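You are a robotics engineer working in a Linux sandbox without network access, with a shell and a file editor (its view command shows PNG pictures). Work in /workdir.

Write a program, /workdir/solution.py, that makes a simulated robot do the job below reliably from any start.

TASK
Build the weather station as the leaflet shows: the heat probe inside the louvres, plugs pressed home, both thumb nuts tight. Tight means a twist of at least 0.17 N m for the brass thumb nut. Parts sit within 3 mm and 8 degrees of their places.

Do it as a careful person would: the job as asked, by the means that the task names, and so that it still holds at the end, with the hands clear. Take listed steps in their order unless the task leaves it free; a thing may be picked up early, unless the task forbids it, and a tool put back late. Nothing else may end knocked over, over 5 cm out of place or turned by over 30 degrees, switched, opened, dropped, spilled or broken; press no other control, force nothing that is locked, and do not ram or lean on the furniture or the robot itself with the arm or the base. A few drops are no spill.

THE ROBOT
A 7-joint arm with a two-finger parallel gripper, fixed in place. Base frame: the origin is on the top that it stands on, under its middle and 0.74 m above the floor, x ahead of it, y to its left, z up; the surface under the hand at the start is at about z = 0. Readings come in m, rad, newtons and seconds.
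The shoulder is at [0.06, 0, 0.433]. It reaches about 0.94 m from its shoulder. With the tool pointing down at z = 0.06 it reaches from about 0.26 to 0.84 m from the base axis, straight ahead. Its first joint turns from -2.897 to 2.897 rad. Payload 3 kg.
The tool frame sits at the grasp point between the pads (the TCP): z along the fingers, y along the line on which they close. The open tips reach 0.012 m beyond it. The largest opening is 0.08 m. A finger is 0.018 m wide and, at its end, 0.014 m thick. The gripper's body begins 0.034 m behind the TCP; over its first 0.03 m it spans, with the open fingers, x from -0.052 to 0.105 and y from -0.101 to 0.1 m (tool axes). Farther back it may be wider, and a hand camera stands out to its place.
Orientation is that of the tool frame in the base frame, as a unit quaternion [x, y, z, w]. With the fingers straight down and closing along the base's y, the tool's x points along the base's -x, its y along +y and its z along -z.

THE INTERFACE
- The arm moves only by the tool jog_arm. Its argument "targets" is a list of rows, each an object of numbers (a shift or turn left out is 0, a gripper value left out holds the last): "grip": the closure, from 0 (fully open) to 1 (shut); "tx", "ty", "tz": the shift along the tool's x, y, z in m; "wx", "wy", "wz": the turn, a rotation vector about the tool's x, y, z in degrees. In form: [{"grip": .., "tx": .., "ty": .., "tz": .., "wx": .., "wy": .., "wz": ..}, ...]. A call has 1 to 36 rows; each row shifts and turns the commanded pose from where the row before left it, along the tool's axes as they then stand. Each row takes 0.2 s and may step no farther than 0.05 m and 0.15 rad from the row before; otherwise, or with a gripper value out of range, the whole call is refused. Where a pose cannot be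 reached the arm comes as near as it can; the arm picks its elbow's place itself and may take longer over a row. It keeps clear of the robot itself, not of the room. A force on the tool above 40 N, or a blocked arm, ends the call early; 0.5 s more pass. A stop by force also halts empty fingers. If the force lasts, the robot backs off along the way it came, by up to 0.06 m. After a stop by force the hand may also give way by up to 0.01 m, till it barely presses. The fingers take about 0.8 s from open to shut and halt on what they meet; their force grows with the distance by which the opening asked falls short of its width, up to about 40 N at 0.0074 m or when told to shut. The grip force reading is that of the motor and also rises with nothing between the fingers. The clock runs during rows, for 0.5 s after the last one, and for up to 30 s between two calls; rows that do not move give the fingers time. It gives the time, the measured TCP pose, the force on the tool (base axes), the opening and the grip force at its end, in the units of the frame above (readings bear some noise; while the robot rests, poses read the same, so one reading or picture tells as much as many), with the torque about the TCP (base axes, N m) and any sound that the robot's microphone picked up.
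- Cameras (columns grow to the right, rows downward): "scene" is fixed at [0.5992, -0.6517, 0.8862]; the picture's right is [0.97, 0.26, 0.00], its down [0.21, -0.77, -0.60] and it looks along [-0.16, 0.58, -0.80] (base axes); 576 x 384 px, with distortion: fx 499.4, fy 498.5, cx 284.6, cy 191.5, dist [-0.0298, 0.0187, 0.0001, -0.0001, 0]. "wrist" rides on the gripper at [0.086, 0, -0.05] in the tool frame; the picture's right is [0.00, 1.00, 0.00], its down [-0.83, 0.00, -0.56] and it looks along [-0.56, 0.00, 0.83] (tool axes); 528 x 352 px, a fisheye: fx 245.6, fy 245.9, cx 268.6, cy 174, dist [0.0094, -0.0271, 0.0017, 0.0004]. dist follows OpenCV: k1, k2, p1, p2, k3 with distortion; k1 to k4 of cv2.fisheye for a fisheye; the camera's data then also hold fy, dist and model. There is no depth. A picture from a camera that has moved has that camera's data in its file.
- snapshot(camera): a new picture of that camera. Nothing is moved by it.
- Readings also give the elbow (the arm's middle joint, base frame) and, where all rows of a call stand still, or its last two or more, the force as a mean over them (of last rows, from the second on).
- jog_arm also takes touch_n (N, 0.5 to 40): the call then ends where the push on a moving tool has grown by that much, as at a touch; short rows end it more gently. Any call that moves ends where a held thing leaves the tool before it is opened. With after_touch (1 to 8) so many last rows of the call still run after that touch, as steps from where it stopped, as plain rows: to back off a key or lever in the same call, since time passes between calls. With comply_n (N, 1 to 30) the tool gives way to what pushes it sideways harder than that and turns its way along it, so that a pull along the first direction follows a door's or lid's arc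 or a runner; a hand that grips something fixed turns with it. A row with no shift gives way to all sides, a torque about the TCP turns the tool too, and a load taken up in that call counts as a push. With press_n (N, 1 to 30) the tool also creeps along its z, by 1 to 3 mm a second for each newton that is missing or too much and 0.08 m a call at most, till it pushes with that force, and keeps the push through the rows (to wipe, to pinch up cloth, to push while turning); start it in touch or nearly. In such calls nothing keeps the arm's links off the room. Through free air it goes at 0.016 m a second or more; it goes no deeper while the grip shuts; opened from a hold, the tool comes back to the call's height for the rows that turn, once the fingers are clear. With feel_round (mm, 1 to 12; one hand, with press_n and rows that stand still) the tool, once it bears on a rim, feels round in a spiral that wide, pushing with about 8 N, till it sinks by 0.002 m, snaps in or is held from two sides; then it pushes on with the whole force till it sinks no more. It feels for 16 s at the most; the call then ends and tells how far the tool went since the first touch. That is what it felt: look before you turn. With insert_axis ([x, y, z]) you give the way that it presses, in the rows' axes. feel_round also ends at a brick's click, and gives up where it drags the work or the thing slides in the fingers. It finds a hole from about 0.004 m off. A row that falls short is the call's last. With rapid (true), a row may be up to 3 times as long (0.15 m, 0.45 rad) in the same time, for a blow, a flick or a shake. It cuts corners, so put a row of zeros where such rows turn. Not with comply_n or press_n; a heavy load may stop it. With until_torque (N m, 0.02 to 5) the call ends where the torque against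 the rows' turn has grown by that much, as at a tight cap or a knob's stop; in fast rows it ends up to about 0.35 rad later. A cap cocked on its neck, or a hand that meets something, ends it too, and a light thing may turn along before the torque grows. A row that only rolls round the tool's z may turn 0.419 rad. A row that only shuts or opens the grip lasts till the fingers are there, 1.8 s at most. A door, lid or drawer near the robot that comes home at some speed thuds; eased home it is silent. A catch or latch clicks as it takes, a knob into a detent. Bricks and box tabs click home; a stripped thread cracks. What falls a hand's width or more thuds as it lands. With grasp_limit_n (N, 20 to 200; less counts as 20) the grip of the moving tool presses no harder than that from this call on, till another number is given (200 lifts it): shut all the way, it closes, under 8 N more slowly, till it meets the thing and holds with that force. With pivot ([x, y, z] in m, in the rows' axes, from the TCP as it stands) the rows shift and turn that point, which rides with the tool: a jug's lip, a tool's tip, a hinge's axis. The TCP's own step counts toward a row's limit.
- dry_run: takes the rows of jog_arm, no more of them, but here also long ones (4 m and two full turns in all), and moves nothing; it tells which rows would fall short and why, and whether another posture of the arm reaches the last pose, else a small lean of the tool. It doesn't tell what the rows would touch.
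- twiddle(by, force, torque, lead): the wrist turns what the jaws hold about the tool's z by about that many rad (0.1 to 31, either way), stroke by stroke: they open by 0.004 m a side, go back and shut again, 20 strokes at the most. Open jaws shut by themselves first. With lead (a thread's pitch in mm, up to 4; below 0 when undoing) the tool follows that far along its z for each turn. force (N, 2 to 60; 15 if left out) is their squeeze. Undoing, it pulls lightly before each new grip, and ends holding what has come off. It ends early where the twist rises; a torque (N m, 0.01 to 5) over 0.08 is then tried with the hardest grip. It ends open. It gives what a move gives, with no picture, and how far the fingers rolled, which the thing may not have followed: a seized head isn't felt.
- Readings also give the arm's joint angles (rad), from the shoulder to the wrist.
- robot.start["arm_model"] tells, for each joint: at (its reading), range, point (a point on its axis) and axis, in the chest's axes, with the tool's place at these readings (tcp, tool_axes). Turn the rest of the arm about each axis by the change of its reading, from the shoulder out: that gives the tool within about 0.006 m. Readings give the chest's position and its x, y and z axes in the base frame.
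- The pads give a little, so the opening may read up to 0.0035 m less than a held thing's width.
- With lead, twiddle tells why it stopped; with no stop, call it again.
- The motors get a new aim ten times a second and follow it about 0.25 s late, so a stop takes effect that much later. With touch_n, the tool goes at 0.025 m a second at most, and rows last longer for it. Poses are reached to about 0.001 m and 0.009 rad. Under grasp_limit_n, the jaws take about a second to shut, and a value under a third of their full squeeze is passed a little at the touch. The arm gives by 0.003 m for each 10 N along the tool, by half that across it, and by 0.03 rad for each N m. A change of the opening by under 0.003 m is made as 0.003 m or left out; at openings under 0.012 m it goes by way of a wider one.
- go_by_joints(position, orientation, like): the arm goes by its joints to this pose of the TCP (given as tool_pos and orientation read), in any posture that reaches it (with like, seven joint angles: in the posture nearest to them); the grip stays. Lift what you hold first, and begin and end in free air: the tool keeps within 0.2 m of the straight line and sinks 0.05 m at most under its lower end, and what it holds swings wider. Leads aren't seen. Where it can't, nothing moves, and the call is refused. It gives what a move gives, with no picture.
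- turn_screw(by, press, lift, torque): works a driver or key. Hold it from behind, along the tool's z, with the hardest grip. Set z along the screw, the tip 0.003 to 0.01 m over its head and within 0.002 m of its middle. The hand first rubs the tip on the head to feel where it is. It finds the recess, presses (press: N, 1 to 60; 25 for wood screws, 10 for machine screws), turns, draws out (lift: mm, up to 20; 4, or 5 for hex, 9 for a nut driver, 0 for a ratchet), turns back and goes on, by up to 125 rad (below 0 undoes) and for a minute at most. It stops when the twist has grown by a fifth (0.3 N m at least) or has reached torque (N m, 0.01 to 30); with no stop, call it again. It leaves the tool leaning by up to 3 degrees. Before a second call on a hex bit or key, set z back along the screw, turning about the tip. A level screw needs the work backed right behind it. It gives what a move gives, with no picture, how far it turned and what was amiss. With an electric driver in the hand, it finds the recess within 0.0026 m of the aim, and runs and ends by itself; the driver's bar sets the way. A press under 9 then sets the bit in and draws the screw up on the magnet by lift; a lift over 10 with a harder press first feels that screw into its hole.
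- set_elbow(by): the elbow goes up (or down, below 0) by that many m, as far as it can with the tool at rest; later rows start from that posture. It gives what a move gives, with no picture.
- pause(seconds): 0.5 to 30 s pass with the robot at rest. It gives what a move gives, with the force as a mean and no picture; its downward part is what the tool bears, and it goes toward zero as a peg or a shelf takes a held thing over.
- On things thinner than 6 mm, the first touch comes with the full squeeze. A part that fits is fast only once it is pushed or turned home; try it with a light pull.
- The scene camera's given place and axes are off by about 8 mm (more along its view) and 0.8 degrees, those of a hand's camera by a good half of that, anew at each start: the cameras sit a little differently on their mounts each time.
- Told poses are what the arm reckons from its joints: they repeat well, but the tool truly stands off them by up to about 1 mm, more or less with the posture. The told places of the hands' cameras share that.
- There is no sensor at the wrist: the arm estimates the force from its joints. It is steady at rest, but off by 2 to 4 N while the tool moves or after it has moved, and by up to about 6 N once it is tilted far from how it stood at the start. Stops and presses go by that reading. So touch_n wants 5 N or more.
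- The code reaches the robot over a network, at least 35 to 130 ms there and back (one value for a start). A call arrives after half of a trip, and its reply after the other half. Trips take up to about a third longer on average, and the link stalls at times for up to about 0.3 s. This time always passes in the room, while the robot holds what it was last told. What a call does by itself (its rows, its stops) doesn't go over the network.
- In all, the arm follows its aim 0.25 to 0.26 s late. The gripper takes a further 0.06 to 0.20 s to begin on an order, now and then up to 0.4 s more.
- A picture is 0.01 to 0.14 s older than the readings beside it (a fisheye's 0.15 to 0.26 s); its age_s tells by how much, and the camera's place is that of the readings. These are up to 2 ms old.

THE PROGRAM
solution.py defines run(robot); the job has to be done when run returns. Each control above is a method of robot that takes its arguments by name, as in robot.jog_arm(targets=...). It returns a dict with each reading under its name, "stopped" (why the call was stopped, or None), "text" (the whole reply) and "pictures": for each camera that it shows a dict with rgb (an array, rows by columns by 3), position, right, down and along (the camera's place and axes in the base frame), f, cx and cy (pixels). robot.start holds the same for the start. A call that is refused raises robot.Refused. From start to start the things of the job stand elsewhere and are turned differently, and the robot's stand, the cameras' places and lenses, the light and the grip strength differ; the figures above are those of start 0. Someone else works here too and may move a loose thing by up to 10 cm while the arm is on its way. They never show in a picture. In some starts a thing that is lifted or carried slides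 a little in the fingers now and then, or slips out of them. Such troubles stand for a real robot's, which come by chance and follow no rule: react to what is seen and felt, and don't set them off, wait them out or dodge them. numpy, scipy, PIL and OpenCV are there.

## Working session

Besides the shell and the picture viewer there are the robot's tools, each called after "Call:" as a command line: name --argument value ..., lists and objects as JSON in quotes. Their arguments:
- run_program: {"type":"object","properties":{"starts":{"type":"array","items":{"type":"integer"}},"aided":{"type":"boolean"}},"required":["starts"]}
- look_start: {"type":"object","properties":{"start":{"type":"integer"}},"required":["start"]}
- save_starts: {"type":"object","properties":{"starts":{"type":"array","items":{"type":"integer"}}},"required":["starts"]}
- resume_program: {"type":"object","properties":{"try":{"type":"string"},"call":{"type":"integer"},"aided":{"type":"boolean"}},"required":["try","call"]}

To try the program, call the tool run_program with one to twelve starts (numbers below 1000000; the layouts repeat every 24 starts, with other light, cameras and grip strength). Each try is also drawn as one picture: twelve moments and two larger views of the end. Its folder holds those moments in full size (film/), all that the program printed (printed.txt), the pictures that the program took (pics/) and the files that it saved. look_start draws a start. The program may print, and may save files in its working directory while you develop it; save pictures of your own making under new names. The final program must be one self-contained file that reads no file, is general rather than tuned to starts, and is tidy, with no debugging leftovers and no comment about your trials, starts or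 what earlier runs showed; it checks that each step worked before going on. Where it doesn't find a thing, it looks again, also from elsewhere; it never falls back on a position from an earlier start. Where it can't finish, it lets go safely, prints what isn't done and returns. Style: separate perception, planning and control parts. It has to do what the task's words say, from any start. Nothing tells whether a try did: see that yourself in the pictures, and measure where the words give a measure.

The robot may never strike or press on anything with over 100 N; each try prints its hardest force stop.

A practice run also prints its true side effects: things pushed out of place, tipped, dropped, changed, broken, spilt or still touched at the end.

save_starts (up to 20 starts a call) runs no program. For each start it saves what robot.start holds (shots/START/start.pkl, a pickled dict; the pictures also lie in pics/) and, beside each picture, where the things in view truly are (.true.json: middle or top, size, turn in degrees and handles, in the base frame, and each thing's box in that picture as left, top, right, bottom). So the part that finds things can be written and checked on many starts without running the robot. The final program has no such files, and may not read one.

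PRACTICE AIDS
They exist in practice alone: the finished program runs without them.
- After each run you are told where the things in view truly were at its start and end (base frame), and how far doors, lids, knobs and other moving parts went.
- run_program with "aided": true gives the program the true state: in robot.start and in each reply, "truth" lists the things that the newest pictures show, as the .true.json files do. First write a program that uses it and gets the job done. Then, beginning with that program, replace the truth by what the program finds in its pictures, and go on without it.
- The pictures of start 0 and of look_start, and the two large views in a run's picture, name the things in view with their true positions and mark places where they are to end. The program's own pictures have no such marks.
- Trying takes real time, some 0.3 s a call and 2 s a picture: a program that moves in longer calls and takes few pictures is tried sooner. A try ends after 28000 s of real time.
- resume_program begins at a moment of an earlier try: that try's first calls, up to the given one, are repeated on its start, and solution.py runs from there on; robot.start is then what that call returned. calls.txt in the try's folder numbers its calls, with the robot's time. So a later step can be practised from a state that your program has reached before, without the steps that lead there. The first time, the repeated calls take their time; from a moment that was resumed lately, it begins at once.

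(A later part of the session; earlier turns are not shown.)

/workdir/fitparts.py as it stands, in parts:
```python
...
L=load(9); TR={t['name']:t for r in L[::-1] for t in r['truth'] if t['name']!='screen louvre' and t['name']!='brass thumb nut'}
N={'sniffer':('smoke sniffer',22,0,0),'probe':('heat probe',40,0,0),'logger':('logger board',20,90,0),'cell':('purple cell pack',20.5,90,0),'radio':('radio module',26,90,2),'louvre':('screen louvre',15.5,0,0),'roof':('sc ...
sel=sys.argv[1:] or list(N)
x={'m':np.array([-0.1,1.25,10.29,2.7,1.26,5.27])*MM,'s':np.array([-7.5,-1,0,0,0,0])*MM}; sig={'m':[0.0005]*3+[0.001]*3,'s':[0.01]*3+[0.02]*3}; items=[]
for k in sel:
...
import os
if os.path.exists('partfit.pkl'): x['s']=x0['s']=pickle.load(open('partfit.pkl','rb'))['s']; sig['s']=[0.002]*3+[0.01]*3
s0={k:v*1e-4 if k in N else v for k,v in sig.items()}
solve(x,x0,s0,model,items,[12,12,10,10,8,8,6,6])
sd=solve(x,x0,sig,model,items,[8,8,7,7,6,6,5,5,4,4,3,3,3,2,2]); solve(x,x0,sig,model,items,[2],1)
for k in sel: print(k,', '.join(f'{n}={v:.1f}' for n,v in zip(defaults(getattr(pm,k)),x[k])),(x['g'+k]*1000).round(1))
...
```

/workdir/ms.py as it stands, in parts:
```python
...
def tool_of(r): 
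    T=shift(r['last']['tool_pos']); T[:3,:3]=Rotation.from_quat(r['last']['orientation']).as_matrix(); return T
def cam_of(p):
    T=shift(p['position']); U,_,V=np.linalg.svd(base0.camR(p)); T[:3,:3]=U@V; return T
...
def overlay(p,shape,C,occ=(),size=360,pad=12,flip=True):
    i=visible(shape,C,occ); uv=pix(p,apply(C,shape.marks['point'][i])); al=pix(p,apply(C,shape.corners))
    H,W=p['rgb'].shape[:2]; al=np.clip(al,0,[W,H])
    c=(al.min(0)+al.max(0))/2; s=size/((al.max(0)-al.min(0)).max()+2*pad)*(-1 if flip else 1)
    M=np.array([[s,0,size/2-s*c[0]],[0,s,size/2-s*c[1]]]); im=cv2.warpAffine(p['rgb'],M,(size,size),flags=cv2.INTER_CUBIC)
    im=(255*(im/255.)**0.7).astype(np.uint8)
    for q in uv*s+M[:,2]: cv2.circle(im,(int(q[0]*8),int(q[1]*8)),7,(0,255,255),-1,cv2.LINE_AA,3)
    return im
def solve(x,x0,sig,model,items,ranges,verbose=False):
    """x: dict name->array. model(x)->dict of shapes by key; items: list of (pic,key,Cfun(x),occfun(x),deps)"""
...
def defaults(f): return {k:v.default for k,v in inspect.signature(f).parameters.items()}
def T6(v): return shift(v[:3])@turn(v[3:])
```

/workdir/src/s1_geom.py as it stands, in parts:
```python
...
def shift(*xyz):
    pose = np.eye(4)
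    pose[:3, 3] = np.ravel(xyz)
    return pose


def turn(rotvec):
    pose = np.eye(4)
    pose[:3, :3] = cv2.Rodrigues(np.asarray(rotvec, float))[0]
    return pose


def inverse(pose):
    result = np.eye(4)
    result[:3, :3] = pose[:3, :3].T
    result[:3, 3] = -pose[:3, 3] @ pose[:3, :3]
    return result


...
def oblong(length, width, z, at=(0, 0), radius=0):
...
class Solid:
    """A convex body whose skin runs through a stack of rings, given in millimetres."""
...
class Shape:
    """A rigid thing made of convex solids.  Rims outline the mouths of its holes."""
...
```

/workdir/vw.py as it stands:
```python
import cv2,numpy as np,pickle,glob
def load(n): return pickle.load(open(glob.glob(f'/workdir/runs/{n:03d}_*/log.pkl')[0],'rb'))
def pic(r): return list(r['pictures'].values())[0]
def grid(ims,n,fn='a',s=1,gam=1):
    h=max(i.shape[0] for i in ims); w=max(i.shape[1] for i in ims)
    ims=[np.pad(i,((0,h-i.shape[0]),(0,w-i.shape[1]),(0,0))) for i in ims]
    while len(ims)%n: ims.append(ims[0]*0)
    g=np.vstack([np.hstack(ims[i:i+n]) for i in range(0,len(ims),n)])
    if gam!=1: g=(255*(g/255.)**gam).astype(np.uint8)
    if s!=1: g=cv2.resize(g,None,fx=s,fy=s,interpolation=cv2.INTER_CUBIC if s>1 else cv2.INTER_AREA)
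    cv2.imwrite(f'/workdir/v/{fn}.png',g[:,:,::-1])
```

View /workdir/v/a.png

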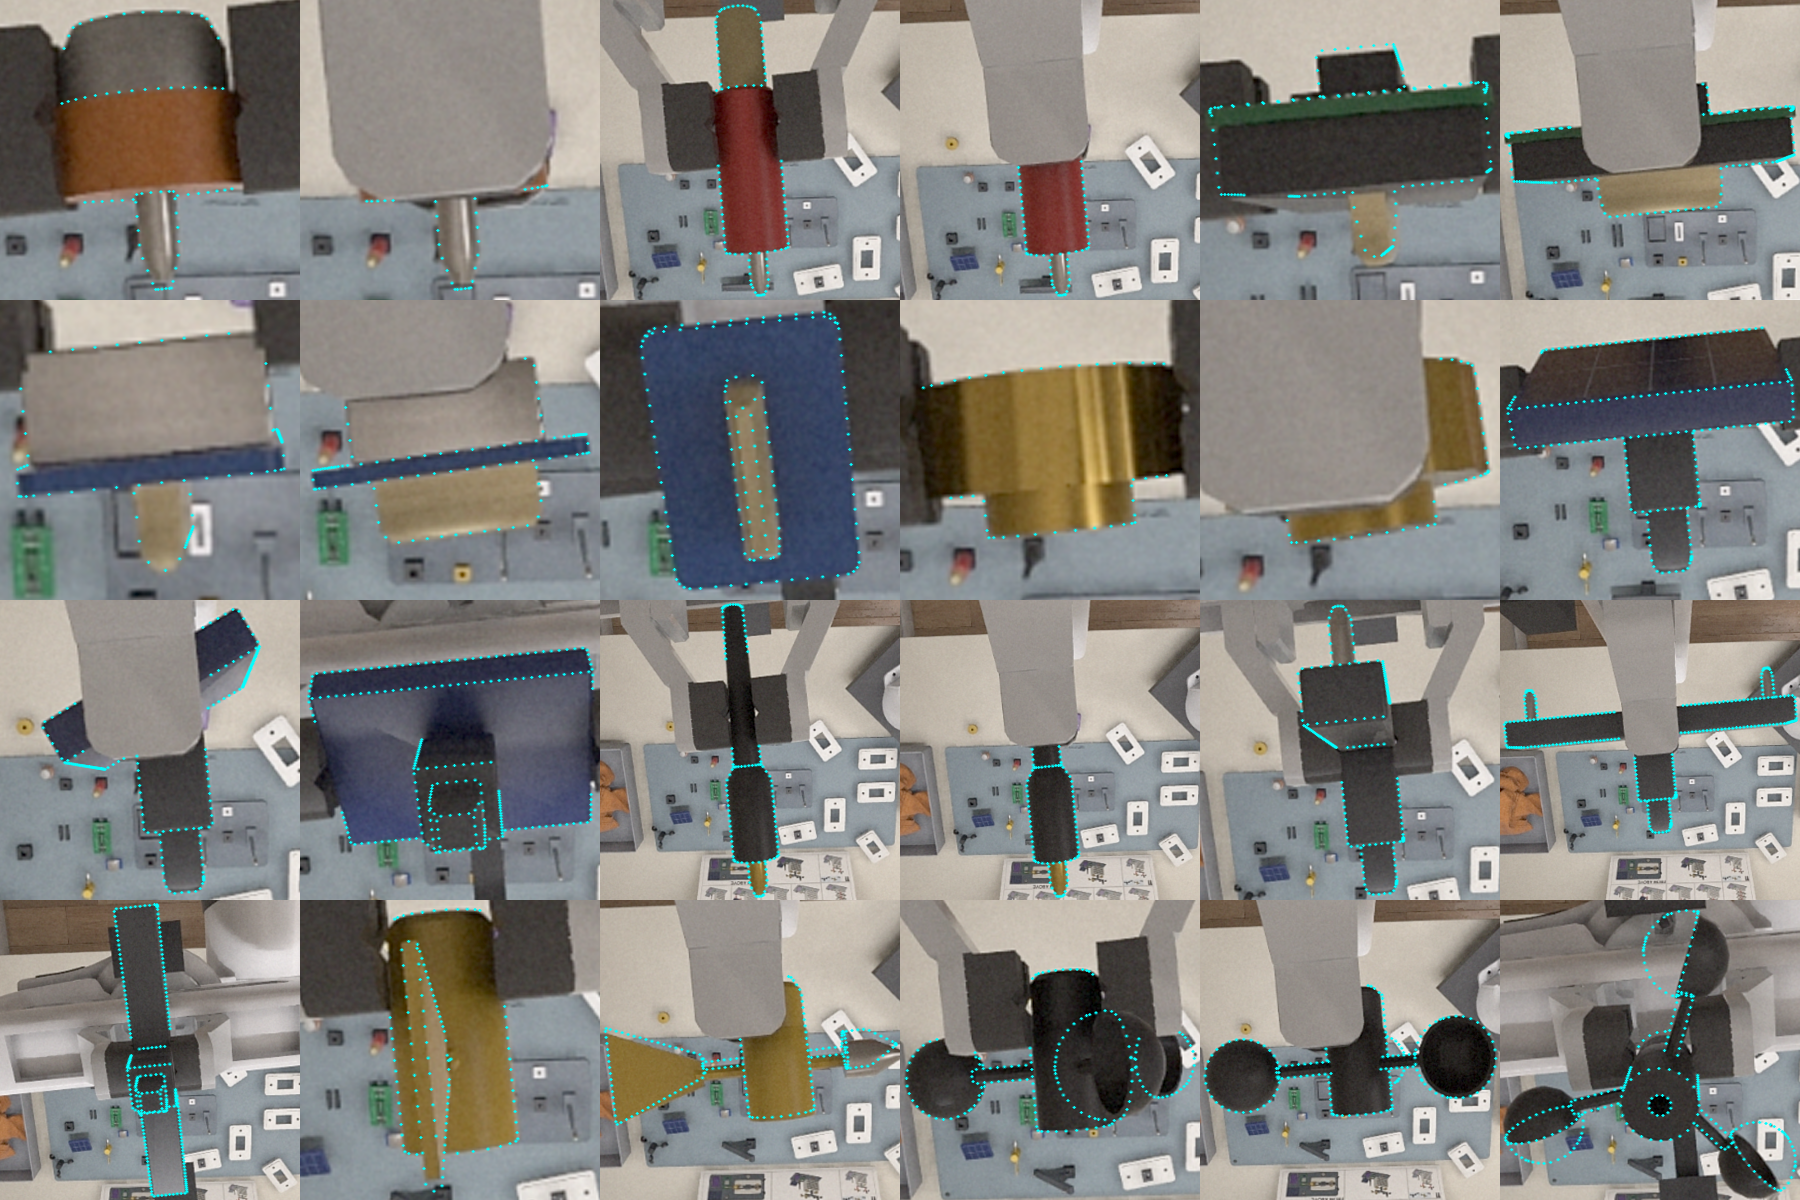

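```bash
cd /workdir; export OPENBLAS_NUM_THREADS=1; python3 - <<'E'
import re
s=open('pm.py').read()
def sig(n,a):
    global s
    s=re.sub(r'def %s\(.*\):'%n,'def %s(%s):'%(n,a),s)
sig('logger','bw=4,bl=24,bt=2,ch=2,pl=8,kw=27,kl=50,h=15,h2=16.6,w=28,l=52,sw=9,sl=22,top=23.6,hw=3.3,hl=16.3,cy=18.5,cw=11,cl=8,chh=18.4')
sig('vane','d=16,h=30,d2=13,top=32,z=13,sd=3.2,n0=16,n1=23,n2=31,nd=9,t0=18,t1=40,th0=5,th1=23,tt=1.5,hd=4.6')
sig('cups','d=16,h=30,d2=13,top=32,z=12,sd=3.2,R=29,cd=18,off=0,hd=4.6')
sig('sniffer','tip=1.8,tl=3,pd=4,pl=10,d=19,h=19.3,d2=17.5,h2=24.5,d3=14,top=27')
s=s.replace('SGN=1','SGN=-1')
s+='''
def fingers(gap,z0=-9.5,z1=8,z2=12,w0=21,w1=20,w2=13,t=10.5,i=0,b0=16,b2=14.5,z3=-30,d0=6,d3=16,b3=26,w3=23,z4=-24,i4=8,w4=16):
    S=[];g=gap*500
    for s in(-1,1):
        ring=lambda z,w,a,b:oblong(w,b-a,z,(0,s*(g+(a+b)/2)))
        S.append(Solid('black',[ring(z0,w0,i,t),ring(z1,w1,i,t),ring(z2,w2,i,t)]))
        S.append(Solid('grey',[ring(z0,w0,t,b0),ring(z1,w1,t,b0+(b2-b0)*(z1-z0)/(z2-z0)),ring(z2,w2,t,b2)]))
        S.append(Solid('grey',[ring(z3,w3,d3,b3),ring(z0,w0,d0,b0)]))
        S.append(Solid('grey',[ring(-42,w3,d3,b3),ring(z3,w3,d3,b3)]))
        S.append(Solid('grey',[ring(-42,w4,i4,d3),ring(z4,w4,i4,d3)]))
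    return Shape(S)
'''
open('pm.py','w').write(s)
E
sed -i "s/30,15,5/30,21,7/; s/30,180,5/30,180,6/; s/sig\['s'\]=\[0.002\]\*3+\[0.01\]\*3/sig['s']=[0.0002]*3+[0.001]*3/; s/\[8,8,7,7,6,6,5,5,4,4,3,3,3,2,2\]/[4,4,3,3,3,2,2]/; s/\[12,12,10,10,8,8,6,6\]/[12,12,10,10,8,8,6,6,5,5,4,4,4]/; s/-0.1,1.25,10.29/0.8,1.2,9.8/" fitparts.py; python3 fitparts.py logger vane cups sniffer | head -5; cp v/a.png v/b.png
cat > fitf.py <<'E'
from ms import *
L=load(9); P=pickle.load(open('partfit.pkl','rb')); D=defaults(fingers); D.pop('gap')
rs=[r for r in L if r['tag'] in('empty:show','fingers')]+[r for r in L if r['tag'] in('screen louvre:above','base')]
x={'m':P['m'],'s':P['s']}; sig={'m':[0.0005]*3+[0.001]*3,'s':[0.0005]*3+[0.002]*3}
x['F']=np.array(list(D.values()),float); sig['F']=np.full(len(D),2.)
items=[]
def model(k,v):
    S=fingers(0,*v); return Shape(S.solids[5:])
for j,r in enumerate(rs):
    p=pic(r); T=inverse(cam_of(p))@tool_of(r); c='m' if p['model']=='fisheye' else 's'; v=f'v{j}'; x[v]=np.zeros(6); sig[v]=[0.0003 if c=='s' else 0.00005]*3+[0.002]*3; g=r['last']['finger_gap']
    for a in(0,np.pi):
        f=lambda x,T=T,c=c,v=v,a=a,g=g,b=0:inverse(T6(x[c]))@T@T6(x[v])@turn(Z*(a+b))@shift(0,g/2,0)
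        items.append((p,'F',f,lambda x,f=f:[(model(0,x['F']),f(x,b=np.pi))],[c,v]))
x0={k:v.copy() for k,v in x.items()}
solve(x,x0,sig,model,items,[8,8,7,7,6,6,5,5,4,4,3,3,3,2,2]); solve(x,x0,sig,model,items,[2],1)
print(', '.join(f'{n}={v:.1f}' for n,v in zip(D,x['F'])),x['m']*1000)
print([(pic(r)['model'][0],r['last']['finger_gap']) for r in rs])
ims=[overlay(it[0],model(0,x['F']),it[2](x),it[3](x),360,4) for it in [items[i] for i in(4,7,12,14,16)]]
b=cv2.imread('v/b.png')[:,:,::-1]
grid([np.vstack([np.hstack(ims),b[:300]])],1)
E
python3 fitf.py
```

```text
2 3397 med 0.212 polbias 0.045
logger bw=4.0, bl=24.0, bt=1.7, ch=1.8, pl=8.0, kw=25.9, kl=49.6, h=14.9, h2=16.5, w=28.0, l=52.0, sw=9.0, sl=21.7, top=23.6, hw=3.3, hl=15.4, cy=17.4, cw=11.8, cl=9.4, chh=17.8 [ 0.4  0.7 -0.1 -8.6  8.   3.5]
vane d=15.9, h=29.4, d2=12.0, top=32.0, z=12.5, sd=3.1, n0=16.1, n1=23.0, n2=31.6, nd=9.2, t0=17.9, t1=40.1, th0=5.2, th1=22.9, tt=1.5, hd=4.6 [-0.3 -0.5 -0.9 -3.7  2.4  0.1]
cups d=15.9, h=29.4, d2=10.5, top=32.0, z=12.1, sd=3.1, R=29.0, cd=17.9, off=-2.9, hd=4.6 [  0.2   0.1   0.8 -10.7  -5.3   8.7]
sniffer tip=1.6, tl=3.8, pd=4.0, pl=10.2, d=19.2, h=19.1, d2=16.8, h2=24.1, d3=14.0, top=27.0 [ 8.000e-01  1.000e-01  5.000e-01 -4.700e+00 -6.000e-01  1.287e+02]
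2 3149 med 0.452 polbias 0.025
z0=-7.2, z1=9.1, z2=11.6, w0=17.6, w1=17.0, w2=11.5, t=9.0, i=-0.2, b0=15.3, b2=13.7, z3=-33.2, d0=8.0, d3=15.3, b3=26.1, w3=22.9, z4=-24.5, i4=7.6, w4=18.3 [ 0.98832211  2.99072089 11.46454503  2.1872775   0.22855975  4.54160461]
[('r', 0.08), ('f', 0.04), ('r', 0.02), ('f', 0.02), ('r', 0.0), ('f', 0.0), ('f', 0.08), ('r', 0.08), ('r', 0.08), ('r', 0.08), ('r', 0.02), ('r', 0.0), ('f', 0.08), ('f', 0.0737)]
```

View /workdir/v/a.png

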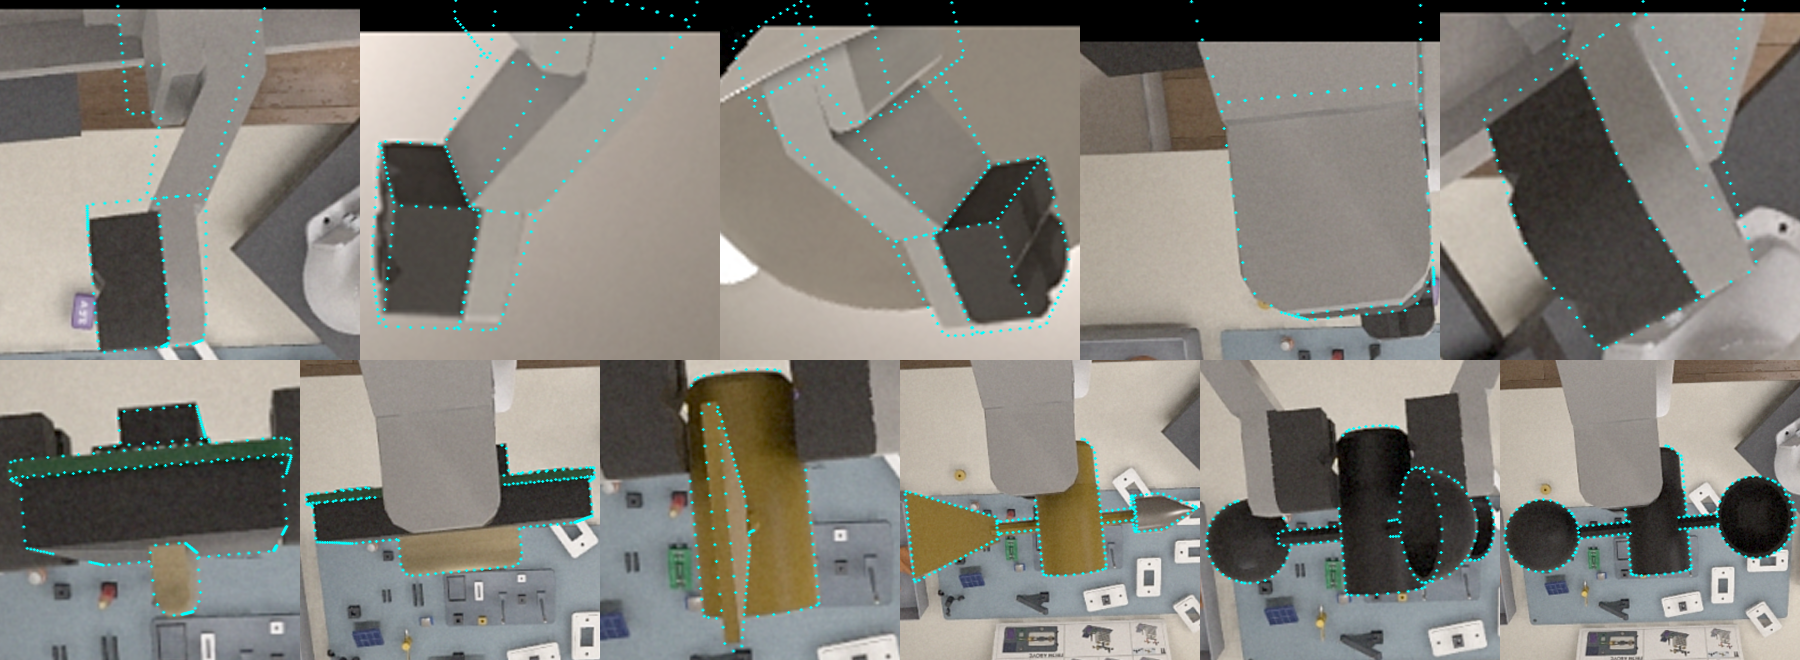

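```bash
cd /workdir && ls && cat src/s1_geom.py
```

```text
base0.py
basefit.pkl
ex1.py
ex2.py
fitbase.py
fitf.py
fitparts.py
ms.py
partfit.pkl
pics
pm.py
runs
shots
solution.py
src
start0
t.py
tr.py
v
vw.py
"""Builds the weather station of the leaflet with a seven-joint arm and its wrist camera.

The file has five parts: geometry (shapes of the kit and the hand), perception (finding
and measuring things in pictures), planning (grasps, postures and paths), control (moving,
gripping and pressing) and the job itself.  Poses are 4 x 4 matrices and lengths are in
metres; only the tables of shapes are written in millimetres.
"""
from dataclasses import dataclass, field
from functools import cached_property, lru_cache
import itertools

import cv2
import numpy as np
from scipy.spatial import ConvexHull, cKDTree
from scipy.spatial.transform import Rotation

MM = 1e-3
DEG = np.pi / 180
X, Y, Z = np.eye(3)


# ======================================================================================
# Geometry
# ======================================================================================

def norm(v):
    return np.linalg.norm(v, axis=-1)


def unit(v):
    v = np.asarray(v, float)
    return v / np.maximum(norm(v), 1e-12)[..., None]


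def wrap(angle, period=2 * np.pi):
    return (angle + period / 2) % period - period / 2


def shift(*xyz):
    pose = np.eye(4)
    pose[:3, 3] = np.ravel(xyz)
    return pose


def turn(rotvec):
    pose = np.eye(4)
    pose[:3, :3] = cv2.Rodrigues(np.asarray(rotvec, float))[0]
    return pose


def inverse(pose):
    result = np.eye(4)
    result[:3, :3] = pose[:3, :3].T
    result[:3, 3] = -pose[:3, 3] @ pose[:3, :3]
    return result


def apply(pose, points):
    return np.asarray(points) @ pose[:3, :3].T + pose[:3, 3]


def placed(pose, position):
    """The pose with its turn kept and its origin at position."""
    result = pose.copy()
    result[:3, 3] = position
    return result


def rotvec_of(pose):
    return Rotation.from_matrix(pose[:3, :3]).as_rotvec()


def angle_between(a, b):
    return np.arccos(np.clip((np.sum(a[:3, :3] * b[:3, :3]) - 1) / 2, -1, 1))


def heading_of(pose):
    return np.arctan2(pose[1, 0], pose[0, 0])


def tilt_of(pose):
    return np.arccos(np.clip(pose[2, 2], -1, 1))


def turn_onto(a, b):
    """The least turn that takes the direction a to the direction b."""
    axis = np.cross(a, b)
    if norm(axis) < 1e-9:
        return np.eye(4) if a @ b > 0 else turn(unit(np.cross(a, Y if abs(a[1]) < 0.9 else X)) * np.pi)
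    return turn(unit(axis) * np.arctan2(norm(axis), a @ b))


def nudged(pose, step, centre):
    """The pose shifted by step[:3] and turned by step[3:] about centre, in its own axes."""
    return pose @ shift(centre + step[:3]) @ turn(step[3:]) @ shift(-centre)


def step_between(a, b, centre):
    """The step for which nudged(a, step, centre) is b."""
    relative = inverse(a) @ b
    return np.r_[apply(relative, centre) - centre, rotvec_of(relative)]


def blend(a, b, share):
    """The pose that lies this share of the straight way from a to b."""
    position = a[:3, 3] + share * (b[:3, 3] - a[:3, 3])
    return placed(a @ turn(share * rotvec_of(inverse(a) @ b)), position)


def circle(diameter, z, at=(0, 0), corners=24):
    angles = (np.arange(corners) + 0.5) * 2 * np.pi / corners
    radius = diameter / 2 / np.sinc(1 / corners)
    return np.c_[at[0] + radius * np.cos(angles), at[1] + radius * np.sin(angles), np.full(corners, z)]


def oblong(length, width, z, at=(0, 0), radius=0):
    points = []
    for quarter, (sx, sy) in enumerate(((1, 1), (-1, 1), (-1, -1), (1, -1))):
        for angle in (quarter + np.linspace(0, 1, 5 if radius else 1)) * np.pi / 2:
            points.append([at[0] + sx * (length / 2 - radius) + radius * np.cos(angle),
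                           at[1] + sy * (width / 2 - radius) + radius * np.sin(angle), z])
    return np.array(points)


class Solid:
    """A convex body whose skin runs through a stack of rings, given in millimetres."""

    def __init__(self, paint, rings, pose=None):
        self.paint = paint
        self.rings = np.array(rings, float)
        if pose is not None:
            self.rings = apply(pose, self.rings)
        self.rings *= MM
        low, high = self.rings[:-1], self.rings[1:]
        self.sides = unit(np.cross(np.roll(high, -1, 1) - low, high - np.roll(low, -1, 1)))
        self.axis = unit(np.cross(low[0], np.roll(low[0], -1, 0)).sum(0))
        self.normals = np.vstack([self.sides.reshape(-1, 3), -self.axis, self.axis])
        anchors = np.vstack([low.reshape(-1, 3), self.rings[0, 0], self.rings[-1, 0]])
        self.offsets = np.sum(self.normals * anchors, 1)
        self.corners = self.rings.reshape(-1, 3)
        self.centre = (self.corners.min(0) + self.corners.max(0)) / 2
        self.radius = norm(self.corners - self.centre).max()

    def edges(self):
        """For each edge its two ends and the normals of the two faces that meet in it."""
        cap = np.broadcast_to(self.axis, self.rings[:1].shape)
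        faces = np.concatenate([-cap, self.sides, cap])
        around = np.stack([self.rings, np.roll(self.rings, -1, 1), faces[:-1], faces[1:]], 2)
        along = np.stack([self.rings[:-1], self.rings[1:], np.roll(self.sides, 1, 1), self.sides], 2)
        return np.vstack([around.reshape(-1, 4, 3), along.reshape(-1, 4, 3)])

    def skin(self, spacing):
        """Evenly scattered points of the surface and their normals."""
        low, high = self.rings[:-1], self.rings[1:]
        low_next, high_next = np.roll(low, -1, 1), np.roll(high, -1, 1)
        fans = [np.stack([low, low_next, high_next], 2), np.stack([low, high_next, high], 2)]
        for ring in (self.rings[0, ::-1], self.rings[-1]):
            fans.append(np.stack([0 * ring + ring.mean(0), ring, np.roll(ring, -1, 0)], 1))
        a, b, c = np.vstack([fan.reshape(-1, 3, 3) for fan in fans]).transpose(1, 0, 2)
        normals = np.cross(b - a, c - a)
        area = np.cumsum(norm(normals)) / 2
        count = np.arange(int(area[-1] / spacing ** 2) + 1) + 0.5
        face = np.searchsorted(area, count / len(count) * area[-1])
        u, v = np.sqrt(count * 0.754877666 % 1)[:, None], (count * 0.569840291 % 1)[:, None]
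        return a[face] * (1 - u) + u * (b[face] * (1 - v) + c[face] * v), unit(normals[face])

    def distance(self, points):
        """About how far the points are outside the body; below zero inside it."""
        return (points @ self.normals.T - self.offsets).max(-1)

    def cuts(self, eye, rays, lengths):
        """Which rays from the eye run into the body within their lengths."""
        rate = rays @ self.normals.T
        rate[np.abs(rate) < 1e-9] = 1e-9
        reach = (self.offsets - self.normals @ eye) / rate
        enter = np.where(rate < 0, reach, 0).max(1)
        leave = np.where(rate > 0, reach, np.inf).min(1)
        return enter < np.minimum(leave, lengths)


def box(paint, length, width, low, high, at=(0, 0), radius=0, pose=None):
    return Solid(paint, [oblong(length, width, z, at, radius) for z in (low, high)], pose)


def tapered(paint, *levels, radius=0):
    """A body with oblong sections, given as (z, length, width)."""
    return Solid(paint, [oblong(length, width, z, radius=radius) for z, length, width in levels])


def turned(paint, *levels, at=(0, 0), corners=24, pose=None):
    """A round body, given as (z, diameter)."""
    return Solid(paint, [circle(diameter, z, at, corners) for z, diameter in levels], pose)


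class Shape:
    """A rigid thing made of convex solids.  Rims outline the mouths of its holes."""

    def __init__(self, solids, rims=(), spacing=1.5 * MM):
        self.solids, self.spacing = solids, spacing
        self.rims = [rim * MM for rim in rims]
        self.corners = np.vstack([solid.corners for solid in solids])
        self.centre = (self.corners.min(0) + self.corners.max(0)) / 2
        self.radius = norm(self.corners - self.centre).max()

    @cached_property
    def edges(self):
        """All edges as (start, end, normal, normal), and the paint that each one bounds."""
        edges = [solid.edges() for solid in self.solids]
        paints = [solid.paint for solid in self.solids] + ["hole"] * len(self.rims)
        for rim in self.rims:
            facing = 0 * rim + unit(np.cross(rim, np.roll(rim, -1, 0)).sum(0))
            edges.append(np.stack([rim, np.roll(rim, -1, 0), facing, facing], 1))
        return np.vstack(edges), np.repeat(paints, [len(group) for group in edges])

    @cached_property
    def marks(self):
        """Points along the edges, with what is needed to tell whether a camera sees them."""
        edges, paints = self.edges
        span = edges[:, 1] - edges[:, 0]
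        counts = np.maximum(1, np.round(norm(span) / self.spacing)).astype(int)
        edge = np.repeat(np.arange(len(edges)), counts)
        share = np.concatenate([(np.arange(count) + 0.5) / count for count in counts])
        sharp = (np.sum(edges[:, 2] * edges[:, 3], 1) < np.cos(50 * DEG)) | (paints == "hole")
        return dict(point=edges[edge, 0] + share[:, None] * span[edge], span=(span / counts[:, None])[edge],
                    normals=edges[edge, 2:], sharp=sharp[edge], paint=paints[edge], edge=edge, share=share)

    @cached_property
    def skin(self):
        """Points of the outer surface with their normals and paints."""
        patches = [solid.skin(1.6 * self.spacing) for solid in self.solids]
        points, normals = (np.vstack(column) for column in zip(*patches))
        paints = np.repeat([solid.paint for solid in self.solids], [len(p) for p, _ in patches])
        keep = self.distance(points + 0.1 * MM * normals) > 0
        for rim in self.rims:
            keep &= ~np.all((points > rim.min(0) - 0.3 * MM) & (points < rim.max(0) + 0.3 * MM), 1)
        return dict(point=points[keep], normal=normals[keep], paint=paints[keep])

    @cached_property
    def cloud(self):
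        """Points that stand for the shape when clearances are worked out."""
        points = np.vstack([self.corners, self.marks["point"][self.marks["sharp"]], self.skin["point"]])
        _, first = np.unique(np.round(points / (1.6 * self.spacing)), axis=0, return_index=True)
        return points[first]

    def distance(self, points):
        return np.min([solid.distance(points) for solid in self.solids], 0)

    def hides(self, eye, points, slack=0.7 * MM):
        """Which points the shape hides from the eye; all in the shape's own frame."""
        lengths = norm(points - eye)
        rays = (points - eye) / lengths[:, None]
        hidden = np.zeros(len(points), bool)

        def passing(body):
            offset = body.centre - eye
            along = rays @ offset
            return (offset @ offset - along ** 2 < body.radius ** 2) & (along - body.radius < lengths)

        if passing(self).any():
            for solid in self.solids:
                near = np.flatnonzero(passing(solid) & ~hidden)
                if len(near):
                    hidden[near] = solid.cuts(eye, rays[near], lengths[near] - slack)
        return hidden
```

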